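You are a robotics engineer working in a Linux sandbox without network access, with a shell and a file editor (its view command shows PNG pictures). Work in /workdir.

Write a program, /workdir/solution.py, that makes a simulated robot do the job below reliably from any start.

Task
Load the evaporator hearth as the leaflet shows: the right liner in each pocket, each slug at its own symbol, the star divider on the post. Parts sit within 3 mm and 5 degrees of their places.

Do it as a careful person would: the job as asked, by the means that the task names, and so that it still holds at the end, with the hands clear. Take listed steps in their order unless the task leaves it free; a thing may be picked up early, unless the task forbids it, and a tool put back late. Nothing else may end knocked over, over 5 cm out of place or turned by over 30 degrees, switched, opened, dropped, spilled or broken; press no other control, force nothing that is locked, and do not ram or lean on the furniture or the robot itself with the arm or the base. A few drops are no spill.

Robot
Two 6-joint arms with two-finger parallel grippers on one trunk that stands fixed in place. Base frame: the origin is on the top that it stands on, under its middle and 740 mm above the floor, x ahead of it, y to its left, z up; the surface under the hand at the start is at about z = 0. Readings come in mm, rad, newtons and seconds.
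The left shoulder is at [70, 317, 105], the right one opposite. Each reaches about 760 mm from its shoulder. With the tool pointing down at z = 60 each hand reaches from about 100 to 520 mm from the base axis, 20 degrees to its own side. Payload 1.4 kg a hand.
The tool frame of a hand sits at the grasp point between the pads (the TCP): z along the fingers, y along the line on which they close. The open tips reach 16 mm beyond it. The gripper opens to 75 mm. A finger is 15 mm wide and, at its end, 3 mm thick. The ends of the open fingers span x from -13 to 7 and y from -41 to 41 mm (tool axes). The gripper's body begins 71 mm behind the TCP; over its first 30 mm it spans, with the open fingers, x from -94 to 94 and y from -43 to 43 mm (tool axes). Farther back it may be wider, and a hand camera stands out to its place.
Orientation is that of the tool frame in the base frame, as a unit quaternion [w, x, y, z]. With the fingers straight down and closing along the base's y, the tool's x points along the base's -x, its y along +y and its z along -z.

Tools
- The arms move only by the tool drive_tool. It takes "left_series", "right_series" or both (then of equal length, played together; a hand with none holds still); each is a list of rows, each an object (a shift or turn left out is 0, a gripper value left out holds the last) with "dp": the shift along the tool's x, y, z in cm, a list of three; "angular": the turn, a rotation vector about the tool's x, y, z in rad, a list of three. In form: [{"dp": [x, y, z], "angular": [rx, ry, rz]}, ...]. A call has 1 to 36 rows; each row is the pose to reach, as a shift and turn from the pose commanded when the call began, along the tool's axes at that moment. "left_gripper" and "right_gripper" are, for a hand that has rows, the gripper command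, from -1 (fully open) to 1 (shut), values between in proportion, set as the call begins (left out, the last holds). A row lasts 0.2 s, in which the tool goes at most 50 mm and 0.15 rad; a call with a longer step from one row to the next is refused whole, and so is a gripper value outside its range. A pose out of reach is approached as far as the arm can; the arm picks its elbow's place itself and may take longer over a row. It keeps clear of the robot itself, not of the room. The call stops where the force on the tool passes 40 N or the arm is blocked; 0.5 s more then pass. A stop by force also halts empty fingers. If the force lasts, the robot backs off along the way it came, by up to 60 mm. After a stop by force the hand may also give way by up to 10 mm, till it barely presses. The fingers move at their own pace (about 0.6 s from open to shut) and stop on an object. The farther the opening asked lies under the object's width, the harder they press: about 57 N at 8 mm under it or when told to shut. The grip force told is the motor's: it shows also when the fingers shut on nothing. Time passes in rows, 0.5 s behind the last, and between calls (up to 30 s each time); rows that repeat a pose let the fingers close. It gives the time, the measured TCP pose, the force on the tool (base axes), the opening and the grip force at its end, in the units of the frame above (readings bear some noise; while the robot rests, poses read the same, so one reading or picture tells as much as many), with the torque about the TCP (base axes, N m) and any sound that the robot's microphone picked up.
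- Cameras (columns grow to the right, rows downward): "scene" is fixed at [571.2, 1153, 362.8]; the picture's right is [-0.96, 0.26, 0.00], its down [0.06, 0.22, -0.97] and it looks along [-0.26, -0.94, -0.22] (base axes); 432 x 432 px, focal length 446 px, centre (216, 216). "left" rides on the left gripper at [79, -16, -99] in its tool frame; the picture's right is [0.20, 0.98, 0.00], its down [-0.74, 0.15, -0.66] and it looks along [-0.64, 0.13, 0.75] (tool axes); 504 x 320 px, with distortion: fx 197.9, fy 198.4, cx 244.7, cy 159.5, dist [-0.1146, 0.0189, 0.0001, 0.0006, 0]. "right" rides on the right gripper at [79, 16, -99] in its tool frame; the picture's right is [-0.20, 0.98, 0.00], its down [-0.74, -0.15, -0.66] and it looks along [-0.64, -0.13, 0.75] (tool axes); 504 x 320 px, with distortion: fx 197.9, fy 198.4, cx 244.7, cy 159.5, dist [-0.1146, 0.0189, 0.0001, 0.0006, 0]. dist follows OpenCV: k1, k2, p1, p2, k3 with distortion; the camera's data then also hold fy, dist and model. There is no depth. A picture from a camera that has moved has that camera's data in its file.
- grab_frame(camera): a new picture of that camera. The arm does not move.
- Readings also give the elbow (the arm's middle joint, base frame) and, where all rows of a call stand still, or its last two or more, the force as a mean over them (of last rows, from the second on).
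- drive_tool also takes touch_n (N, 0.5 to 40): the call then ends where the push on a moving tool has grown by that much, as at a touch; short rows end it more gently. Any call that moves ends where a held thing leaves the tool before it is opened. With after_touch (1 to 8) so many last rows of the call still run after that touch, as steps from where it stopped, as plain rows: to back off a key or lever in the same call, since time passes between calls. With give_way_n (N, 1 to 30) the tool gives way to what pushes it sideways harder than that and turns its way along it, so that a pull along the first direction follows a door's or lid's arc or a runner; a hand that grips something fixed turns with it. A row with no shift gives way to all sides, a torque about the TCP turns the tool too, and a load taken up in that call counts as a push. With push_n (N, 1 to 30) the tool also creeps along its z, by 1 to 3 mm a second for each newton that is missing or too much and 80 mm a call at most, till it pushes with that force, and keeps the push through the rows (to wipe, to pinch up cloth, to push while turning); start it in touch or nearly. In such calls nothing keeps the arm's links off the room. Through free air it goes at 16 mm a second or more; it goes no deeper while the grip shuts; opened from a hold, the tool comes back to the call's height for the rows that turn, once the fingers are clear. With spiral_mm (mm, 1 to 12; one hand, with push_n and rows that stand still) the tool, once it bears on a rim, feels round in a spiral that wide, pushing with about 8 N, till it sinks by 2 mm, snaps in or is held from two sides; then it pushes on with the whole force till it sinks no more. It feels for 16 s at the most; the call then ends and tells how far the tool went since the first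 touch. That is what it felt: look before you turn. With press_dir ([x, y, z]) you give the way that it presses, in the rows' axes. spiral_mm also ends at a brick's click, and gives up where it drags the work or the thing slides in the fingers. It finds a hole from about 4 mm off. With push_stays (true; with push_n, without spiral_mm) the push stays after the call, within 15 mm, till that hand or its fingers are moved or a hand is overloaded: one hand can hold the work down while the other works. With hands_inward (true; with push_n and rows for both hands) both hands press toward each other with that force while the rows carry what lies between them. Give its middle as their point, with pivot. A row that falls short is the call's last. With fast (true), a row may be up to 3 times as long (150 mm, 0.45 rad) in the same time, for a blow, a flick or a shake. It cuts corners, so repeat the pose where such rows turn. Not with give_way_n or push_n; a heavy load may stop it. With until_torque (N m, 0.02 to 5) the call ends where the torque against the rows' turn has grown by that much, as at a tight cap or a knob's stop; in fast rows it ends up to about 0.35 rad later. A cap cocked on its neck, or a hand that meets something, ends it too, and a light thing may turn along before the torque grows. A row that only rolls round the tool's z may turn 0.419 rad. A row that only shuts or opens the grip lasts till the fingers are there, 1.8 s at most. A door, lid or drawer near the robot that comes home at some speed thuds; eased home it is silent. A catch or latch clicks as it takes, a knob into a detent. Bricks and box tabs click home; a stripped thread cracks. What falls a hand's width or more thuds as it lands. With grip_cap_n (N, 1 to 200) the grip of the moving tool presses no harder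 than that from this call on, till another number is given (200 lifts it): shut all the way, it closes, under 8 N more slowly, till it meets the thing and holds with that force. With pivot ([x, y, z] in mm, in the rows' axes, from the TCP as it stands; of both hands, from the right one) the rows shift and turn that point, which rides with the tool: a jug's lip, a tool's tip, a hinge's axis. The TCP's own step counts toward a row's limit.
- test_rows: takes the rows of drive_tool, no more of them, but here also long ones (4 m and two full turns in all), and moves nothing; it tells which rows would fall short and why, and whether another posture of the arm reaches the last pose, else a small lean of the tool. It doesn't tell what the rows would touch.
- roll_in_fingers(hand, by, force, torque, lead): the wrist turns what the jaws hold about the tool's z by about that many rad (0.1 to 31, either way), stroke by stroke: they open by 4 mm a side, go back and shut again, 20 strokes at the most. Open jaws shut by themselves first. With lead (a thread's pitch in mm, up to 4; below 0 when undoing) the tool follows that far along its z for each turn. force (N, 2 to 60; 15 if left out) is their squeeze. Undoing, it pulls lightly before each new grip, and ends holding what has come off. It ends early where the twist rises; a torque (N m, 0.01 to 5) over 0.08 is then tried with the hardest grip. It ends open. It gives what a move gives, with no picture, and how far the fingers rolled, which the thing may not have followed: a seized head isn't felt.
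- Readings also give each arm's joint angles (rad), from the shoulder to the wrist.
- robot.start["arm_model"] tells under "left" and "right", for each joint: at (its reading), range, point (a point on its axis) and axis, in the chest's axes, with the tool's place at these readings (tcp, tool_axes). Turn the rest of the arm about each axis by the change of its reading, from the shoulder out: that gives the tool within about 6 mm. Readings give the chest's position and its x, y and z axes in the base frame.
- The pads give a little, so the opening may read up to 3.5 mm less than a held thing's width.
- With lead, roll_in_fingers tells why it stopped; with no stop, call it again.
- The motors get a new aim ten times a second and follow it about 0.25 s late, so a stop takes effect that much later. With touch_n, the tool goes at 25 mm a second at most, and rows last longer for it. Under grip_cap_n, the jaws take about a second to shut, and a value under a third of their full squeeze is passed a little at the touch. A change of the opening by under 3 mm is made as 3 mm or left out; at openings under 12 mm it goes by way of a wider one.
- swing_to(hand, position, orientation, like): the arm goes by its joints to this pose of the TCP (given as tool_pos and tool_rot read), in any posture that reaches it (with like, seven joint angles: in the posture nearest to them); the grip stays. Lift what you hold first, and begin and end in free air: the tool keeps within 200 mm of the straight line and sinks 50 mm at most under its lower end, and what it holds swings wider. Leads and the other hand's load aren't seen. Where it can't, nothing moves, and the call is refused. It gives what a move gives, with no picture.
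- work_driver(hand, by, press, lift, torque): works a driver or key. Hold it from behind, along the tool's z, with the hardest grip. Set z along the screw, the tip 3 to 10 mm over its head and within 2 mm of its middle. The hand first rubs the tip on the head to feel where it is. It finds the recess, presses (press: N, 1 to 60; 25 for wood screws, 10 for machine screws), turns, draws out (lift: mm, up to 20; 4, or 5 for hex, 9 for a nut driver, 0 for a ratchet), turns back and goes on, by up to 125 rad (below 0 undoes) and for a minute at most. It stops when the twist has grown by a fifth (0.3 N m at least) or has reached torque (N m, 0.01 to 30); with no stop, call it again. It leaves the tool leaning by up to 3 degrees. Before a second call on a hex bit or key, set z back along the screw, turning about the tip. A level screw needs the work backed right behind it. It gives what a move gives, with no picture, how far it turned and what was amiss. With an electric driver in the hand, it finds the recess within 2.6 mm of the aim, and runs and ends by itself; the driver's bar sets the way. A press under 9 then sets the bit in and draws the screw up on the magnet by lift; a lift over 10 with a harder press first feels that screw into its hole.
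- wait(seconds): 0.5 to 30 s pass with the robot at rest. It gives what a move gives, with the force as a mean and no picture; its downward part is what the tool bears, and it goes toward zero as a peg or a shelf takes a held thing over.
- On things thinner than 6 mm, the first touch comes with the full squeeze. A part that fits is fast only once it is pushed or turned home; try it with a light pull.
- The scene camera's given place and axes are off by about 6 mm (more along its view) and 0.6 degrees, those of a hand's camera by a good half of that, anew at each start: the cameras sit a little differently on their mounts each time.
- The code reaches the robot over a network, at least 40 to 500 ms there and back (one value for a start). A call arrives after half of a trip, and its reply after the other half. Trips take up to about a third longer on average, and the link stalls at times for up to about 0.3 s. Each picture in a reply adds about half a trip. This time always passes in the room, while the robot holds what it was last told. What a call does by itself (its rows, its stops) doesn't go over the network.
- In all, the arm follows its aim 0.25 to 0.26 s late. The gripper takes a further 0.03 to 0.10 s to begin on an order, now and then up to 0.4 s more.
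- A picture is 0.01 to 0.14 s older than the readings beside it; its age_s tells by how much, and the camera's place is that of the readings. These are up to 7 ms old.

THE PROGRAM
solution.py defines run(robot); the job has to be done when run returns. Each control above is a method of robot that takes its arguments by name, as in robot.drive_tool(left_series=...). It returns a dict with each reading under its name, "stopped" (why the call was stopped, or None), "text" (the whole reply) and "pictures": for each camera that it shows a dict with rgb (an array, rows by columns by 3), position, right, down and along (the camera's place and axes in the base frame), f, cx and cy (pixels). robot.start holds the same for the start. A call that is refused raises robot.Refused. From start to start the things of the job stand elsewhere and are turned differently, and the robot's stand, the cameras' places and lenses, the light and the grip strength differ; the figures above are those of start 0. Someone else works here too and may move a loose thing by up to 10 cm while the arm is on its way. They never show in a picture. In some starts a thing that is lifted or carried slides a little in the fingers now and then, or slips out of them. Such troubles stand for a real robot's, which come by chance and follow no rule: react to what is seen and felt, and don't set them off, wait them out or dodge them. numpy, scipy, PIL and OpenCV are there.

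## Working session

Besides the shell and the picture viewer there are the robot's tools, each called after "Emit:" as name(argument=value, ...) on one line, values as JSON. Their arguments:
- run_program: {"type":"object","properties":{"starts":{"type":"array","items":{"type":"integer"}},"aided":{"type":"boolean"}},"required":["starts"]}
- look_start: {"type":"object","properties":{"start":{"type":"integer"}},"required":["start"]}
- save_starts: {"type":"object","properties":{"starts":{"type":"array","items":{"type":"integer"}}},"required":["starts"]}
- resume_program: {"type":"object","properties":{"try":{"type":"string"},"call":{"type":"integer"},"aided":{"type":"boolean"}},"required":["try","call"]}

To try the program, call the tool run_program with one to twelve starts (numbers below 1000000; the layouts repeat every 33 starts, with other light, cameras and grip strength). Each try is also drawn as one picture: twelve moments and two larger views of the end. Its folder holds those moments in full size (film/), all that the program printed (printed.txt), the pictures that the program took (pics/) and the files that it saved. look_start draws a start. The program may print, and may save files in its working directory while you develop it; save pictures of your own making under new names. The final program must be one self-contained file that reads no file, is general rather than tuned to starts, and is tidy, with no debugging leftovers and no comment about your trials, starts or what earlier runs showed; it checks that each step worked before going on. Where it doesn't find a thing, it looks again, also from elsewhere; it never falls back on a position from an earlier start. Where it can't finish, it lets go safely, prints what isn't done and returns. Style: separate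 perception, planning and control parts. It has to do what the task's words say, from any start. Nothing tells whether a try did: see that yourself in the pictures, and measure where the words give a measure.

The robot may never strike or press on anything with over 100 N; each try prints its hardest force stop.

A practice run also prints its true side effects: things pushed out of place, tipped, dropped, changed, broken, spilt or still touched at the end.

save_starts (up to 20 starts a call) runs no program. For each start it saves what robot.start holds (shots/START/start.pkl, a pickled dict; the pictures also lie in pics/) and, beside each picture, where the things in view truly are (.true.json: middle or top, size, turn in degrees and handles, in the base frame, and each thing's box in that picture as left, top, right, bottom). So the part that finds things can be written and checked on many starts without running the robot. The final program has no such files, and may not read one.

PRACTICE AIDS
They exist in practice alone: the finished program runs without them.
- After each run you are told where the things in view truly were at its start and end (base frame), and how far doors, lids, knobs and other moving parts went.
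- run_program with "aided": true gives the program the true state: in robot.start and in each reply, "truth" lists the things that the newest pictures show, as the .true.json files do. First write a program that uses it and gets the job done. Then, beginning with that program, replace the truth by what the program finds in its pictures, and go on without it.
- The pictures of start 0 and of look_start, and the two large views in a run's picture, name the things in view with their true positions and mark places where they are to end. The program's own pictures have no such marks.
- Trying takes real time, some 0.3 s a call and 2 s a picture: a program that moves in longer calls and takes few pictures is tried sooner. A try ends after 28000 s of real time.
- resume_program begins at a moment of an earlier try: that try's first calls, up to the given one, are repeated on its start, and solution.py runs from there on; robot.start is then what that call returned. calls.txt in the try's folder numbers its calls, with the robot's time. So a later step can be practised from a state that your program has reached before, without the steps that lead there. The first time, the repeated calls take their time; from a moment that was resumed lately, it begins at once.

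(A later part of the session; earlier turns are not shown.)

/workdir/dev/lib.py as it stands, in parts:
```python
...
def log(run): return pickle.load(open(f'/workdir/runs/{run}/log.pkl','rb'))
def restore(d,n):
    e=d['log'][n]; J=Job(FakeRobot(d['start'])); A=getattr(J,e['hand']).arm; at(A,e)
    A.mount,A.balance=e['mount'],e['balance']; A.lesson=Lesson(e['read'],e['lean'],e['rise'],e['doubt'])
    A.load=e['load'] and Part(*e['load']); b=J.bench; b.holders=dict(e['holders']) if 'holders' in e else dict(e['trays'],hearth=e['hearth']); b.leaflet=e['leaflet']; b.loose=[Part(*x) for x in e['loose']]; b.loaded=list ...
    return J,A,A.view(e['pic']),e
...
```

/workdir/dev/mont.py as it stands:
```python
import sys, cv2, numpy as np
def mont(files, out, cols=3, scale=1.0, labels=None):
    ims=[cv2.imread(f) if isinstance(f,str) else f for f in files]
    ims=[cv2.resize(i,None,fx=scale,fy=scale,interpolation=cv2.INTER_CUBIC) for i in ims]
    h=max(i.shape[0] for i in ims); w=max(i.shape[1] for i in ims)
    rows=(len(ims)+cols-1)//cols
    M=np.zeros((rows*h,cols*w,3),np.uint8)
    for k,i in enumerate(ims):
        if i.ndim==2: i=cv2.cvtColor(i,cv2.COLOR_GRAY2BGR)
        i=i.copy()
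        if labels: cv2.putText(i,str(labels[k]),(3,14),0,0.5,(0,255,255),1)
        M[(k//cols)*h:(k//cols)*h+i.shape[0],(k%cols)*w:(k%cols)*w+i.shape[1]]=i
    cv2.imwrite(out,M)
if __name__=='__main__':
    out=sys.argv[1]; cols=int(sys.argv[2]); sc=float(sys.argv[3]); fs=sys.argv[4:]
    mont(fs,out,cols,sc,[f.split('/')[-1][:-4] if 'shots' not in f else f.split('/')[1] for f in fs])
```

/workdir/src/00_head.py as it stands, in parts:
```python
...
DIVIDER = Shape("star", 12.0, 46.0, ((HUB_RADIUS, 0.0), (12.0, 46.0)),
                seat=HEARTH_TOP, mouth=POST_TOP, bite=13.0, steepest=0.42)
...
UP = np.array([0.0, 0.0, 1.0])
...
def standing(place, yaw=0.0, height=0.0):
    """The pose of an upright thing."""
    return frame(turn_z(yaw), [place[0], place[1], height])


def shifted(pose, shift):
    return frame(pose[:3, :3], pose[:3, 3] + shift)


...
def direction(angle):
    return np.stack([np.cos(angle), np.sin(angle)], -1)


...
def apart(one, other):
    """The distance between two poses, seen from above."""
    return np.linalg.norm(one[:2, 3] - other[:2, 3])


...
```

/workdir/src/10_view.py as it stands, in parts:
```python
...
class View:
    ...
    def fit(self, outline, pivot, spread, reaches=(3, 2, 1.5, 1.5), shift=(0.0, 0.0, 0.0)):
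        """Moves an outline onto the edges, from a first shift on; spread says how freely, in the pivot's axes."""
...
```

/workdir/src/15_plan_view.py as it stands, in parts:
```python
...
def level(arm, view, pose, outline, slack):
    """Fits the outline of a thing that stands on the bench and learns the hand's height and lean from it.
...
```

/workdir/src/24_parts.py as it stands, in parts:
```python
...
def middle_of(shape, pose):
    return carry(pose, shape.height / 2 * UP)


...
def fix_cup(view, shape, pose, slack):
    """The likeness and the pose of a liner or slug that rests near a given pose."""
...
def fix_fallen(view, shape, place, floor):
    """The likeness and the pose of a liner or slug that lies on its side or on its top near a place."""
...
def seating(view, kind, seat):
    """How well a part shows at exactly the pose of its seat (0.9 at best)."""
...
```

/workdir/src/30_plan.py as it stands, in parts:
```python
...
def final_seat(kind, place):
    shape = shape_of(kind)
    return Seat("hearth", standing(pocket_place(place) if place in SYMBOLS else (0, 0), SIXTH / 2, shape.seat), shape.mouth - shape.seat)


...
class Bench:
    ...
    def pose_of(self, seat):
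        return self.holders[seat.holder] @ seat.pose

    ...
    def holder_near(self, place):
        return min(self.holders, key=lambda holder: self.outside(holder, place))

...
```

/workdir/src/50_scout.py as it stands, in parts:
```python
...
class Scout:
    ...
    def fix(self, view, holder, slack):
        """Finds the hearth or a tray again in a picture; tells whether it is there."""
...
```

```bash
cd /workdir && cat dev/lib.py dev/ed.py dev/o.sh dev/v.py dev/s.py dev/e6.py dev/p1.py; ls; ls -d */0* */*/0* 2>/dev/null | tail -40
```

```text
import glob,pickle,json,sys,time
exec(''.join(open(f).read() for f in sorted(glob.glob('/workdir/src/*.py'))))
np.set_printoptions(precision=2,suppress=True,linewidth=200)
sys.path.insert(0,'/workdir/dev')
from mont import mont
class FakeRobot:
    class Refused(Exception): pass
    def __init__(s,start): s.start=start
def start(i): return pickle.load(open(f'/workdir/shots/{i}/start.pkl','rb'))
def truth(i):
    t={}
    for f in glob.glob(f'/workdir/shots/{i}/pics/*.true.json'):
        j=json.load(open(f))
        for x in (j if isinstance(j,list) else j.get('things',j.get('truth'))): t[x['name']]=x
    return t
def load(run):
    d=pickle.load(open(f'/workdir/runs/{run}/log.pkl','rb'))
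    L=Arm(FakeRobot(d['start']),'left'); L.mount=find_mount(d['start']['pictures']['left'],1,75)
    L.balance=find_balance([e['pic'] for e in d['log'][:3]])
    return d,L
def at(arm,e):
    q=np.roll(Rotation.from_matrix(e['read'][:3,:3]).as_quat(),1)
    arm.reply=dict(arm.reply); arm.reply.update({f'{arm.hand}_tool_pos':e['read'][:3,3],f'{arm.hand}_tool_rot':q,f'{arm.hand}_opening':e['opening'],'stopped':None,'text':''})
    if 'joints' in e: arm.reply[f'{arm.hand}_joint angles']=np.insert(e['joints'],2,0)
def img(v): return np.ascontiguousarray((np.clip(v,0,1)*255).astype(np.uint8)[...,::-1])
def sheet(ims,out,cols):
    h=max(i.shape[0] for i in ims); w=max(i.shape[1] for i in ims); rows=(len(ims)+cols-1)//cols
    S=np.zeros((rows*h,cols*w,3),np.uint8)
    for k,i in enumerate(ims):
        if i.ndim==2: i=np.dstack([i]*3)
        S[k//cols*h:k//cols*h+i.shape[0],k%cols*w:k%cols*w+i.shape[1]]=i
    cv2.imwrite(out,S)
def text(im,s,xy=(2,11),c=(0,255,255)): cv2.putText(im,str(s),(int(xy[0]),int(xy[1])),0,.38,c,1,cv2.LINE_AA); return im
RUNS=[p.split('/')[-2] for p in sorted(glob.glob('/workdir/runs/009*/log.pkl')+glob.glob('/workdir/runs/010*/log.pkl'))]
def draw(v,outs,k=1,im=None,c=(0,255,0)):
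    if im is None: im=cv2.resize(img(v.rgb),None,fx=k,fy=k,interpolation=cv2.INTER_CUBIC)
    for p in (v.pixels(outs[:,:3])+.5)*k-.5: cv2.circle(im,tuple(np.round(p*16).astype(int).tolist()),8,c,-1,cv2.LINE_AA,4)
    return im
def calib(r):
    d,L=load(r); res=[]
    for e in d['log'][:3]:
        at(L,e); v=L.view(e['pic']); res.append(spot_hearth(v,(300,200),420))
    k=int(np.argmax([s for s,p in res])); H=res[k][1]; e=d['log'][k]; at(L,e); v=L.view(e['pic'])
    H=fix_hearth(L,v,H,reaches=COARSE_TO_FINE)
    T={}
    for e in [d['start']]+d['log'][:5]+[e for e in d['log'] if e['tag']=='slug']:
        for x in e['truth']: T.setdefault(x['name']+str(x['centre']) if 'liner' in x['name'][3:] else x['name'],x)
    return d,L,H,T
def tp(x): return standing(x['centre'],np.radians(x['yaw']),x['foot_top_z'][0])
NAMES={'gold':'Au','titanium':'Ti','germanium':'Ge','aluminium':'Al','copper':'Cu','silica':'SiO2','graphite':'graphite','alumina':'alumina','molybdenum':'molybdenum','star':'divider'}
def truths(i):
    t={}
    for f in glob.glob(f'/workdir/shots/{i}/pics/*.true.json'):
        j=json.load(open(f))
        for x in (j if isinstance(j,list) else j.get('things',j.get('truth'))): t[x['name']+str(x['centre'])]=x
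    return list(t.values())
def true_bench(i):
    b=Bench(); b.holders['hearth']=standing((303,135),np.radians(135)) if i in (8,11,17,26) else standing((270,250),np.pi) if i==6 else standing((220,300),np.pi) if i==19 else standing((368,198),np.radians(135))
    for x in truths(i):
        n=x['name'].split()[0]
        if n=='leaflet': b.leaflet=tp(x)
        if n in NAMES: b.loose.append(Part(NAMES[n],tp(x)))
        if x['name'].endswith('tray'): b.holders[n]=tp(x)
    return b
def log(run): return pickle.load(open(f'/workdir/runs/{run}/log.pkl','rb'))
def restore(d,n):
    e=d['log'][n]; J=Job(FakeRobot(d['start'])); A=getattr(J,e['hand']).arm; at(A,e)
    A.mount,A.balance=e['mount'],e['balance']; A.lesson=Lesson(e['read'],e['lean'],e['rise'],e['doubt'])
    A.load=e['load'] and Part(*e['load']); b=J.bench; b.holders=dict(e['holders']) if 'holders' in e else dict(e['trays'],hearth=e['hearth']); b.leaflet=e['leaflet']; b.loose=[Part(*x) for x in e['loose']]; b.loaded=list(e['loaded'])
    return J,A,A.view(e['pic']),e
def tpart(e,kind,near):
    c=[x for x in e['truth'] if NAMES.get(x['name'].split()[0])==kind]
    return min(c,key=lambda x:np.linalg.norm(np.array(x['centre'])-near)) if c else None
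def edit(path,*pairs):
    s=open(path).read()
    for a,b in pairs:
        assert s.count(a)==1,(path,s.count(a),a)
        s=s.replace(a,b)
    open(path,'w').write(s)
def between(path,a,b,new):
    s=open(path).read(); i=s.index(a); j=s.index(b,i+1) if b else len(s)
    open(path,'w').write(s[:i]+new+s[j:])
#!/bin/bash
# compact log: dev/o.sh run from to
awk -v a=$2 -v b=$3 '/^v[0-9]/{n=substr($1,2)+0; if(n>=a&&n<=b)printf "\n"} n>=a&&n<=b{printf "%s |",$0}' /workdir/runs/$1/out.txt | sed -E 's/ +/ /g; s/\[ /[/g; s/locate_target/lt/; s/lean\[[^]]*\]//g' | cut -c1-${4:-330}; echo
import sys,cv2,numpy as np
# dev/v.py run n n n ... [full]
run=sys.argv[1]; full='full' in sys.argv; ims=[]
for a in sys.argv[2:]:
    if a=='full': continue
    if '_' in a: run=a; continue
    im=cv2.imread(f'/workdir/runs/{run}/v{int(a):03d}.jpg')
    im=cv2.resize(im,(504,240),interpolation=cv2.INTER_AREA) if full else im[60:400,230:734].copy()
    cv2.putText(im,run[-3:]+' '+a,(4,14),0,.5,(0,255,255),1,cv2.LINE_AA); ims.append(im)
c=min(3,len(ims))
while len(ims)%c: ims.append(ims[0]*0)
cv2.imwrite('/workdir/view/a.png',np.vstack([np.hstack(ims[i:i+c]) for i in range(0,len(ims),c)]))
# dev/s.py RUNPREFIX : summary of odd lines
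import sys,glob,re
for f in sorted(glob.glob(f'/workdir/runs/{sys.argv[1]}*/out.txt')):
    v='';out=[]
    for l in open(f):
        if re.match(r'v\d',l): v=l.split()[0]
        m=re.match(r'\s+level q([\d.]+)',l)
        if 'TROUBLE' in l or 'ODD' in l or '!!' in l or 'Error' in l or (m and float(m[1])<.55) or re.search(r'\[\d\d+\.\ds\]',l) or (' was[' in l and float(re.search(r'/([\d.]+)',l)[1])>float(re.search(r'q([\d.]+)',l)[1])+.05): out.append(v+' '+re.sub(' +',' ',l.strip())[:200])
    print(f.split('/')[-2],v,*out[:int(sys.argv[2]) if len(sys.argv)>2 else 6],sep='\n   ' if out else ' ')


def _tip(J, kind, place, k):
    """lay a cup on its side in its tray, or drop it tumbling"""
    L = J.left; arm = L.arm; b = J.bench
    part = min((p for p in b.loose if p.kind == kind), key=lambda p: np.linalg.norm(p.pose[:2, 3] - arm.chain.foot))
    sh = part.shape; P0 = part.pose.copy(); br = arm.chain.bearing(P0[:3, 3]); opts = []
    for t0, t1 in ((-0.35, 0.85), (0.75, -0.45), (-0.1, 1.1), (0.2, 1.35)):
        for roll in ((0, .5, -.5), (.9, .6, .3, 0), (-.9, -.6, -.3, 0))[k % 3]:
            a0, a1 = hand_axes(br + roll, t0), hand_axes(br + roll, t1); g = carry(P0, [0, 0, sh.height - 9])
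            p0 = frame(a0, g - a0 @ GRIP_POINT); p1 = frame(a1, g - a1 @ GRIP_POINT + (12 + 110 * max(0, t1 - .8) + 25 * (k % 2)) * UP)
            if strain(arm, b, [p0, shifted(p0, 42 * UP), p1, shifted(p1, 30 * UP)], 50, part) < 9: opts.append((p0, p1))
    if not opts: b.loose.remove(part); return
    p0, p1 = opts[min(len(opts) - 1, 3 * (k // 3))]
    L.pick(part, inverse(P0) @ p0)
    arm.line(shifted(p1, 25 * UP), 20); arm.line(p1, SLOW); arm.load = None; arm.grip(60); L.lift(110)


def _cock(J, kind, place, k):
    L = J.left; arm = L.arm; b = J.bench; seat = final_seat(kind, place)
    part = J.find(kind); L.pick(part, plan_grasp(arm, b, part, b.pose_of(seat), .6)[0])
    yaw, _ = plan_release(arm, b, part.shape, arm.load.pose, b.pose_of(seat))
    goal = lambda h: b.pose_of(seat) @ standing((0, 0), yaw, h) @ inverse(arm.load.pose)
    L.travel(goal(HOVER)); L.locate_seat(seat, 20.); arm.line(goal(seat.depth + 8), SLOW); L.locate_seat(seat, 6.)
    rng = np.random.default_rng(int(arm.reply['time'] * 10))
    off = np.r_[(6, 8, 7, 9.5, 11, 13)[k] * direction(rng.uniform(0, 6.3)), 0]
    arm.settle(shifted(goal(seat.depth + 2), off), 1.0)
    arm.load = None; arm.grip(2 * part.shape.radius + 10); L.lift(arm.pose[2, 3] + 35); b.loaded.append((kind, place)); arm.view()


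def _dev(self):
    for h in (self.left, self.right): h.arm.reset()
    L = self.use(self.left); b = self.bench
    for name, mode, steps in (("liner", MODE[0], LEAFLET_STEPS[:6]), ("slug", MODE[1], LEAFLET_STEPS[6:12])):
        self.find(steps[0][0])
        for k, step in enumerate(steps):
            try: self.load(*step) if mode == "g" else (_tip if mode == "t" else _cock)(self, *step, k)
            except Trouble: L.back_off()
        for dist, aside in ((290, 0), (230, .6), (200, -.6), (170, 0)) if mode != "g" else ():
            h = name if mode == "t" else "hearth"
            L.fix(L.look_at(carry(b.holders[h], (20 if mode == "t" else 60) * UP), dist, aside), h, 30.)
Job.run = _dev
exec(open('/workdir/dev/lib.py').read())
def desc(A,b,part,seat):
    t=time.time(); g,cost=plan_grasp(A,b,part,seat)
    if g is None: return None,'None %.0fs'%(time.time()-t)
    pose=part.pose@g; o=replace(b,loose=[p for p in b.loose if p is not part]); c=max(crowding(A,o,A.joints_for(p),2*part.shape.radius+GAPE) for p in (pose,shifted(pose,HOVER*UP)))
    rel,rc=plan_release(A,o,part.shape,inverse(g),seat)
    up=shifted(pose,30*UP); at(A,dict(read=up,opening=2*part.shape.radius,joints=A.joints_for(up))); A.load=Part(part.kind,inverse(g))
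    path=plan_path(A,o,shifted(b.pose_of(seat)@rel@g,HOVER*UP)); A.load=None
    return (c,rc if path else 9,np.degrees(np.arctan2(-pose[2,0],-pose[2,2]))),'t%.0f r%.0f c%.2f rc%.1f'%(np.degrees(np.arctan2(-pose[2,0],-pose[2,2])),np.degrees(roll_of(A,pose)),c,rc)+(' %.0fs'%(time.time()-t) if time.time()-t>4 else '')+('' if path else ' NOPATH')+(' slant%.0f'%np.degrees(tilt_of(rel)) if tilt_of(rel)>.01 else '')
def one(i):
    b=true_bench(i); J=Job(FakeRobot(start(i))); out=[]
    for kind,place in LEAFLET_STEPS:
        ps=[p for p in b.loose if p.kind==kind]
        if not ps: continue
        part=min(ps,key=lambda p:np.linalg.norm(p.pose[:2,3]-J.left.arm.chain.foot))
        r,s=desc(J.left.arm,b,part,final_seat(kind,place))
        if r is None:
            for seat in plan_rests(J.left.arm,b,part): s+=f' {seat.holder} R '+desc(J.right.arm,b,part,seat)[1]+' L '+desc(J.left.arm,b,part,seat)[1]
        if r is None or r[0]>.5 or r[1]>.9: out.append(f'{kind[:4]}>{place} {s}')
        b.loose.remove(part)
    return f'{i} '+' | '.join(out) if out else None
if __name__=='__main__':
    import multiprocessing as mp
    with mp.Pool(2) as p: print(*filter(None,p.map(one,[int(a) for a in sys.argv[1:]],1)),sep='\n')
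dev
pics
runs
shots
solution.py
src
start0
view
runs/010_start58
runs/010_start59
runs/010_start63
runs/010_start64
runs/011_start3
runs/012_start3
runs/012_start52
runs/012_start55
runs/012_start58
runs/013_start3
runs/013_start52
runs/013_start55
runs/013_start58
runs/014_start58
runs/015_start58
runs/016_start44
runs/016_start52
runs/016_start58
runs/016_start59
runs/017_start100
runs/017_start101
runs/017_start103
runs/017_start104
runs/017_start105
runs/017_start106
runs/017_start107
runs/018_start2
runs/018_start39
runs/019_start3
runs/019_start55
runs/020_start52
runs/020_start6
shots/0
src/00_head.py
start0/pics/000_left.json
start0/pics/000_left.png
start0/pics/000_right.json
start0/pics/000_right.png
start0/pics/000_scene.json
start0/pics/000_scene.png
```

View /workdir/start0/pics/000_scene.png

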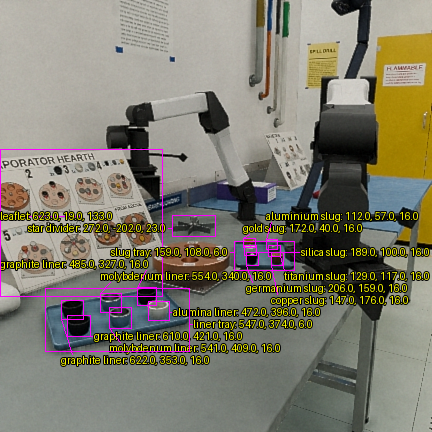

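```bash
cd /workdir && dev/o.sh 017_start100 0 30 260; ls runs/017_start100 | head; cat dev/t2.py dev/ds2.py
```

```text
 level q0.91 s1.00 d[-8.2 3.2]  rise -0.3 | tray liner 0.92 [558. 404.] | tray slug 0.75 [138. 112.] | star [(np.float64(0.44), 552, 517), (np.float64(0.45), 560, 522), (np.float64(0.61), 242, -99), (np.float64(0.7), 244, -110)] |
v0 t36 read_hearth/look_at [370.2 200.3 171.1] tilt 11 roll -2 open 75.0 F [-6.6 1. -4.1] | level q0.81 s0.88 d[0.5 6.5]  rise 0.6 |
v1 t41 scan/look_at [493.4 398.1 179.3] tilt 23 roll -1 open 75.0 F [-9.8 -2.8 -4.9] | level q0.70 s0.82 d[-3.9 9.2]  rise -2.4 | stock [('alumina', 501, 355), ('graphite', 569, 337), ('graphite', 536, 490), ('graphite', 605, 472), ('molybdenum', 586, 404), ('
v2 t47 pick/locate [568.3 339. 73.2] tilt 17 roll 0 open 58.0 F [-3.8 -0.5 0.2] | level q0.76 s0.75 d[-0.5 1.5]  rise -2.1 | cup 0.76 [0.2 -1.1] |
v3 t50 pick/locate [563.4 339. 50.5] tilt 17 roll -1 open 58.0 F [6.4 -0.1 -0.5] | level q0.75 s0.73 d[-0.4 1.2]  rise -3.2 | cup 0.7 [0.3 -0.2] |
v4 t55 pick/locate [563.9 337.4 33.2] tilt 17 roll -1 open 36.2 F [2.8 0.5 0.6] | level q0.73 s0.72 d[0.1 -1. ]  rise -3.0 | cup 0.5 [-0.4 0. ] |
v5 t61 place/locate_seat [402.5 161.2 115.8] tilt 17 roll -6 open 36.2 F [5.6 -0.4 2.3] | fix_held q0.58/0.59/0.59 | level q0.73 s0.63 d[0.6 -1.8]  rise -1.6 |
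v6 t64 place/locate_seat [401.7 160.5 94.1] tilt 17 roll -6 open 36.2 F [0.8 0.8 2.9] | fix_held q0.58/0.58/0.58 | level q0.69 s0.63 d[0.1 0.3]  rise -1.0 | step 0.9 9.2 [0.8 0.8 2.9] | step 0.4 6.6 [-0.7 0.5 1.9] | step 0.6 3.4 [-1.1 0.6 1. ] |
v7 t67 place/locate_seat [402.5 161. 88.9] tilt 17 roll -6 open 36.2 F [-1.1 0.6 1. ] | fix_held q0.55/0.55/0.55 | level q0.70 s0.63 d[-0. 0.6]  rise -1.1 | step 0.2 3.4 [-1.1 0.6 1. ] | step 0.9 -0.5 [0.8 1. 3.1] | step 0.8 -3.3 [0.2 -0.4 2.2] | release graph
v8 t73 load/place [402.9 160.6 74.6] tilt 17 roll -6 open 36.2 F [-0.3 0.1 2.7] |
v9 t78 run/load [403.9 160.8 108.9] tilt 17 roll -6 open 48.2 F [0.7 0.9 -2.9] | level q0.75 s0.67 d[0.2 0.1]  rise -1.7 | seating graphite 0.72 [0. -0.5] 0.63 1.0 [0.3 -0.5 -0.9] [0.1 0.2 0. ] |
v10 t86 pick/locate [530.6 489.4 72.7] tilt 17 roll 0 open 58.3 F [1.7 0.1 2.1] | level q0.72 s0.58 d[-3.8 2.5]  rise -3.1 | cup 0.78 [0.4 -0. ] |
v11 t89 pick/locate [526.5 492.9 50.2] tilt 17 roll 0 open 58.3 F [11. 4.6 1.8] | level q0.66 s0.57 d[-0.1 2. ]  rise -3.7 | cup 0.72 [-0.2 -0.6] |
v12 t98 pick/locate [527.6 493.4 34.3] tilt 18 roll 0 open 36.6 F [-0.4 0.3 0.4] | level q0.62 s0.47 d[0.8 -2.2]  rise -3.6 | cup 0.61 [-0.8 1.8] |
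v13 t106 place/locate_seat [314.2 185.4 115.2] tilt 17 roll 0 open 36.6 F [4.8 -0.4 2. ] | fix_held q0.49/0.49/0.49 | level q0.81 s0.77 d[-1.4 -3.7]  rise -1.6 |
v14 t109 place/locate_seat [314.8 183.3 95.3] tilt 18 roll 0 open 36.6 F [0.9 1.3 3.6] | fix_held q0.48/0.48/0.49 | level q0.77 s0.75 d[-1. -0.1]  rise -1.5 | step 1.3 8.9 [0.9 1.3 3.6] | step 0.6 6.3 [1.5 1.6 2.2] | step 0.6 3.4 [1.5 0.9 2.9] |
v15 t112 place/locate_seat [313.8 182.5 89.9] tilt 18 roll 1 open 36.6 F [1.5 0.9 2.9] | fix_held q0.48/0.48/0.48 | level q0.74 s0.72 d[0. -0.2]  rise -1.7 | step 0.4 3.3 [1.5 0.9 2.9] | step 0.2 0.1 [0.9 1.6 2.3] | step 0.5 -2.3 [0.5 1.3 1.9] | step 0.2 -5.8 
v16 t120 load/place [313.7 183.2 74.5] tilt 18 roll 0 open 36.6 F [4.9 -1.6 1.5] |
v17 t124 run/load [315.1 183.9 109.7] tilt 18 roll 0 open 47.6 F [0.9 -1.7 -2.8] | level q0.79 s0.85 d[1.3 1.3]  rise -1.9 | seating graphite 0.76 [0. -0.5] 0.64 1.0 [1.1 -0.6 -1.6] [0. 0.4 -0. ] |
v18 t132 pick/locate [590.9 478. 69.8] tilt 28 roll 0 open 57.6 F [-2.5 -1. 0.5] | level q0.78 s0.52 d[-1.8 1. ]  rise -4.2 | cup 0.76 [0.7 -0.2] |
v19 t135 pick/locate [590.1 474.4 47.2] tilt 28 roll 0 open 57.6 F [4.9 2.3 -1. ] | level q0.68 s0.50 d[0. -1.2]  rise -5.9 | cup 0.75 [0.1 -0.7] |
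v20 t143 pick/locate [593.2 473.8 32.5] tilt 29 roll -0 open 37.0 F [6.7 1.9 -0.2] | level q0.76 s0.46 d[0.2 1.5]  rise -5.7 | cup 0.8 [0.1 -0.7] |
v21 t150 place/locate_seat [375.4 247.5 111.3] tilt 28 roll -4 open 37.0 F [5.4 -0.4 2.3] | fix_held q0.61/0.62/0.62 | level q0.75 s0.76 d[-1.2 1.3]  rise -2.2 |
v22 t153 place/locate_seat [375.6 247. 93.6] tilt 29 roll -4 open 37.0 F [-0.3 0.8 2.4] | fix_held q0.59/0.59/0.59 | level q0.71 s0.75 d[-0.6 0.1]  rise -1.8 | step 0.6 9.3 [-0.3 0.8 2.4] | step 0.7 6.3 [-0.5 0.9 3. ] | step 1.5 3.1 [0. -0.9 2.8] |
v23 t156 place/locate_seat [375.1 248.5 87.9] tilt 28 roll -4 open 37.0 F [0. -0.9 2.8] | fix_held q0.54/0.54/0.54 | level q0.70 s0.74 d[-0. 0.7]  rise -2.0 | step 0.7 3.0 [0. -0.9 2.8] | step 0.7 0.0 [4.8 -0.8 1.5] | step 0.7 -3.0 [-0.8 -0.3 1.6] | release gr
v24 t162 load/place [373.5 247.9 74.1] tilt 28 roll -4 open 37.0 F [-0.8 0.9 2. ] |
v25 t167 run/load [373.5 247.6 108.4] tilt 28 roll -4 open 47.9 F [0. 0.3 -3.6] | level q0.77 s0.85 d[0.5 -0.9]  rise -2.7 | seating graphite 0.78 [0. 0.] 0.65 1.0 [0.9 0.2 -1.3] [-0.5 0.5 -0. ] |
v26 t172 pick/locate [494.9 362. 76.3] tilt 6 roll -0 open 57.8 F [-1.6 0.7 2.4] | level q0.75 s0.80 d[4.7 -4.7]  rise 0.7 | cup 0.81 [0.5 -0.2] |
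v27 t175 pick/locate [499.3 355.5 52.4] tilt 6 roll 1 open 57.8 F [-0.5 1.6 3.2] | level q0.76 s0.78 d[0.2 -1. ]  rise 0.5 | cup 0.76 [-0.2 -0.3] |
v28 t186 pick/locate [498.9 354.2 34.3] tilt 6 roll 1 open 36.7 F [6.4 0.2 1.1] | level q0.73 s0.75 d[0.4 0.8]  rise -0.6 | cup 0.6 [-0.2 -0.8] |
v29 t192 place/locate_seat [351.6 145.4 112.5] tilt 6 roll 4 open 36.7 F [7.5 -2.8 2.3] | fix_held q0.58/0.59/0.59 | level q0.73 s0.82 d[2.1 -1.8]  rise 0.6 |
v30 t195 place/locate_seat [353.8 143.6 93.2] tilt 5 roll 5 open 36.7 F [0.1 0.5 1.6] | fix_held q0.63/0.63/0.63 | level q0.71 s0.82 d[-0.6 -0.1]  rise 0.4 | step 0.8 7.8 [0.1 0.5 1.6] | step 0.4 5.0 [5.3 -3.9 1.6] | step 1.0 1.5 [0.8 -0.2 2.5] |

calls.txt
film
film.png
log.pkl
out.txt
pics
printed.txt
solution.py
v000.jpg
v001.jpg
exec(open('/workdir/dev/lib.py').read())
if len(sys.argv)>1: exec(open(sys.argv[1]).read())
S=pickle.load(open('/tmp/seats.pkl','rb'))
def mk(vd):
    v=View(dict(rgb=vd['rgb']*1.275,f=1,cx=0,cy=0),None); v.__dict__.update({k:x for k,x in vd.items() if k not in ('rgb','slopes')}); return v
def one(a):
    r,n,look,vd,C=a; v=mk(vd); out=[]
    for step,seat,state,tilt,last in C:
        sh=shape_of(step[0])
        if not (look or last or (state=='absent' and n%5==0)) or v.colours(carry(seat,ring(sh.radius,sh.height)[None,:,:3]))[1].mean()<.8: continue
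        out.append((sh.name,state,step[0] if state=='seated' else '',measure(v,sh,seat,step[0]),f'{r[1:3]}/{r[9:]}/{n}'))
    return out
import multiprocessing as mp
cv2.setNumThreads(1)
with mp.Pool(2) as p: R=sum(p.map(one,S,2),[])
for key in sorted({x[:3] for x in R}):
    X=np.array([x[3] for x in R if x[:3]==key],float)
    print(*key,len(X),*np.percentile(X,[0,20,80,100],axis=0).T)
# dataset of views of the loaded hearth
exec(open('/workdir/dev/lib.py').read())
S=[]
for run in sorted(sum((glob.glob(f'/workdir/runs/{a}*/log.pkl') for a in sys.argv[1:]),[])):
    run=run.split('/')[-2]; d=log(run)
    for n,e in enumerate(d['log']):
        if e['tag'] not in ('run/load','_dev/load','_dev/_cock','_dev/look_at') or not e['loaded']: continue
        J,A,v,_=restore(d,n); b=J.bench
        if b.outside('hearth',v.eye+A.pose[:3,:3]@np.array([-.27,.05,.96])*170)>0 and 'look' in e['tag']: continue
        if not J.left.fix(v,'hearth',20. if 'look' in e['tag'] else 6.): print('nofix',run,n); continue
        C=[]
        for step in LEAFLET_STEPS[:12]:
            sh=shape_of(step[0]); seat=b.pose_of(final_seat(*step)); m=middle_of(sh,seat); t=tpart(e,step[0],m)
            if sh is SLUG and len(b.loaded)<6: continue
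            state='absent' if step not in b.loaded else None if t is None else 'seated' if abs(t['centre'][2]-m[2])<2 else 'cocked' if t['tilt']>5 else 'rim'
            if sh is LINER and (step[1],step[1]) in b.loaded: continue
            if state: C.append((step,seat,state,t and t.get('tilt'),step==b.loaded[-1] and 'look' not in e['tag']))
        v.slopes=None; v.rgb=(np.clip(v.rgb,0,1.27)*200).astype(np.uint8)
        S.append((run,n,'look' in e['tag'],v.__dict__,C))
pickle.dump(S,open('/tmp/seats.pkl','wb')); print(len(S))
```

```bash
cd /workdir && cat > dev/t3.py <<'E'
exec(open('/workdir/dev/lib.py').read())
P=lambda *a:None
def one(run):
    d=log(run); out=[]; k=0
    for n,e in enumerate(d['log']):
        if e['tag']=='run/load' and len(e['loaded'])==13:
            J,A,v,_=restore(d,n); b=J.bench; J.left.fix(v,'hearth',6.); s=b.pose_of(final_seat('divider','post'))
            out.append(('star','seat',0,[seating(v,'divider',s),seating(v,'divider',shifted(s,-3*UP)),seating(v,'divider',shifted(s,8*UP)),seating(v,'divider',s@standing((0,0),.1)),level.fit.quality]))
        if e['tag']!='pick/locate': k=0; continue
        J,A,v,_=restore(d,n); b=J.bench; H=getattr(J,e['hand'])
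        part=min(b.loose,key=lambda p:apart(p.pose,A.pose)); k+=1
        if part.shape is DIVIDER: continue
        sl=20. if k==1 else 6.
        H.fix(v,b.holder_near(part.place),sl)
        l,p=fix_cup(v,part.shape,part.pose,sl/2)
        # an empty spot
        free=[q for q in part.place+45*direction(np.arange(8)*np.pi/4) if min(np.linalg.norm(q-o.place) for o in b.loose)>35]
        f=max([fix_cup(v,part.shape,standing(q,0,4.),sl/2)[0] for q in free] or [0])
        out.append((part.kind,'',k,[l,f,fix_fallen(v,part.shape,middle_of(part.shape,p),4.)[0]-l if k==1 else 0]))
    return out
import multiprocessing as mp
cv2.setNumThreads(1)
with mp.Pool(2) as p: R=sum(p.map(one,[x.split('/')[-2] for x in sorted(glob.glob('/workdir/runs/01[67]*/log.pkl'))],1),[])
for key in sorted({x[:3] for x in R}):
    X=np.array([x[3] for x in R if x[:3]==key],float)
    print(*key,len(X),*np.percentile(X,[0,50,100],axis=0).T)
E
OMP_NUM_THREADS=1 python3 dev/t3.py
```

```text
Al  1 11 [0.67 0.75 0.79] [0.12 0.15 0.32] [-0.4  -0.32 -0.28]
Al  2 11 [0.55 0.64 0.76] [0.1  0.12 0.2 ] [0. 0. 0.]
Al  3 11 [0.33 0.46 0.53] [0.08 0.12 0.15] [0. 0. 0.]
Au  1 12 [0.49 0.59 0.67] [0.12 0.13 0.17] [-0.35 -0.21 -0.17]
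Au  2 12 [0.48 0.57 0.63] [0.09 0.12 0.17] [0. 0. 0.]
Au  3 12 [0.42 0.52 0.59] [0.09 0.11 0.15] [0. 0. 0.]
Cu  1 11 [0.53 0.64 0.68] [0.15 0.19 0.35] [-0.35 -0.3  -0.21]
Cu  2 11 [0.55 0.6  0.66] [0.1  0.14 0.17] [0. 0. 0.]
Cu  3 11 [0.47 0.58 0.62] [0.12 0.14 0.16] [0. 0. 0.]
Ge  1 11 [0.66 0.76 0.78] [0.14 0.17 0.22] [-0.39 -0.36 -0.3 ]
Ge  2 11 [0.7  0.76 0.8 ] [0.11 0.13 0.15] [0. 0. 0.]
Ge  3 11 [0.59 0.68 0.76] [0.09 0.12 0.17] [0. 0. 0.]
SiO2  1 11 [0.63 0.76 0.81] [0.12 0.14 0.18] [-0.41 -0.36 -0.22]
SiO2  2 11 [0.45 0.71 0.78] [0.1  0.12 0.17] [0. 0. 0.]
SiO2  3 11 [0.31 0.45 0.52] [0.07 0.11 0.19] [0. 0. 0.]
Ti  1 11 [0.56 0.65 0.73] [0.13 0.14 0.17] [-0.35 -0.3  -0.22]
Ti  2 11 [0.6  0.67 0.71] [0.05 0.1  0.16] [0. 0. 0.]
Ti  3 11 [0.56 0.64 0.68] [0.06 0.11 0.15] [0. 0. 0.]
alumina  1 11 [0.65 0.73 0.79] [0.13 0.17 0.25] [-0.42 -0.34 -0.31]
alumina  2 11 [0.63 0.72 0.79] [0.09 0.14 0.2 ] [0. 0. 0.]
alumina  3 11 [0.45 0.58 0.64] [0.09 0.15 0.18] [0. 0. 0.]
graphite  1 36 [0.11 0.69 0.75] [0.1  0.15 0.7 ] [-0.37 -0.27  0.01]
graphite  2 33 [0.56 0.69 0.74] [0.08 0.12 0.18] [0. 0. 0.]
graphite  3 33 [0.41 0.6  0.73] [0.08 0.11 0.19] [0. 0. 0.]
molybdenum  1 29 [0.17 0.47 0.55] [0.1  0.13 0.17] [-0.26 -0.13  0.06]
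molybdenum  2 28 [0.1  0.48 0.6 ] [0.08 0.1  0.17] [0. 0. 0.]
molybdenum  3 24 [0.26 0.42 0.59] [0.06 0.11 0.16] [0. 0. 0.]
star seat 0 10 [0.67 0.73 0.79] [0.33 0.4  0.66] [0.16 0.21 0.24] [0.12 0.14 0.2 ] [0.71 0.77 0.82]
```

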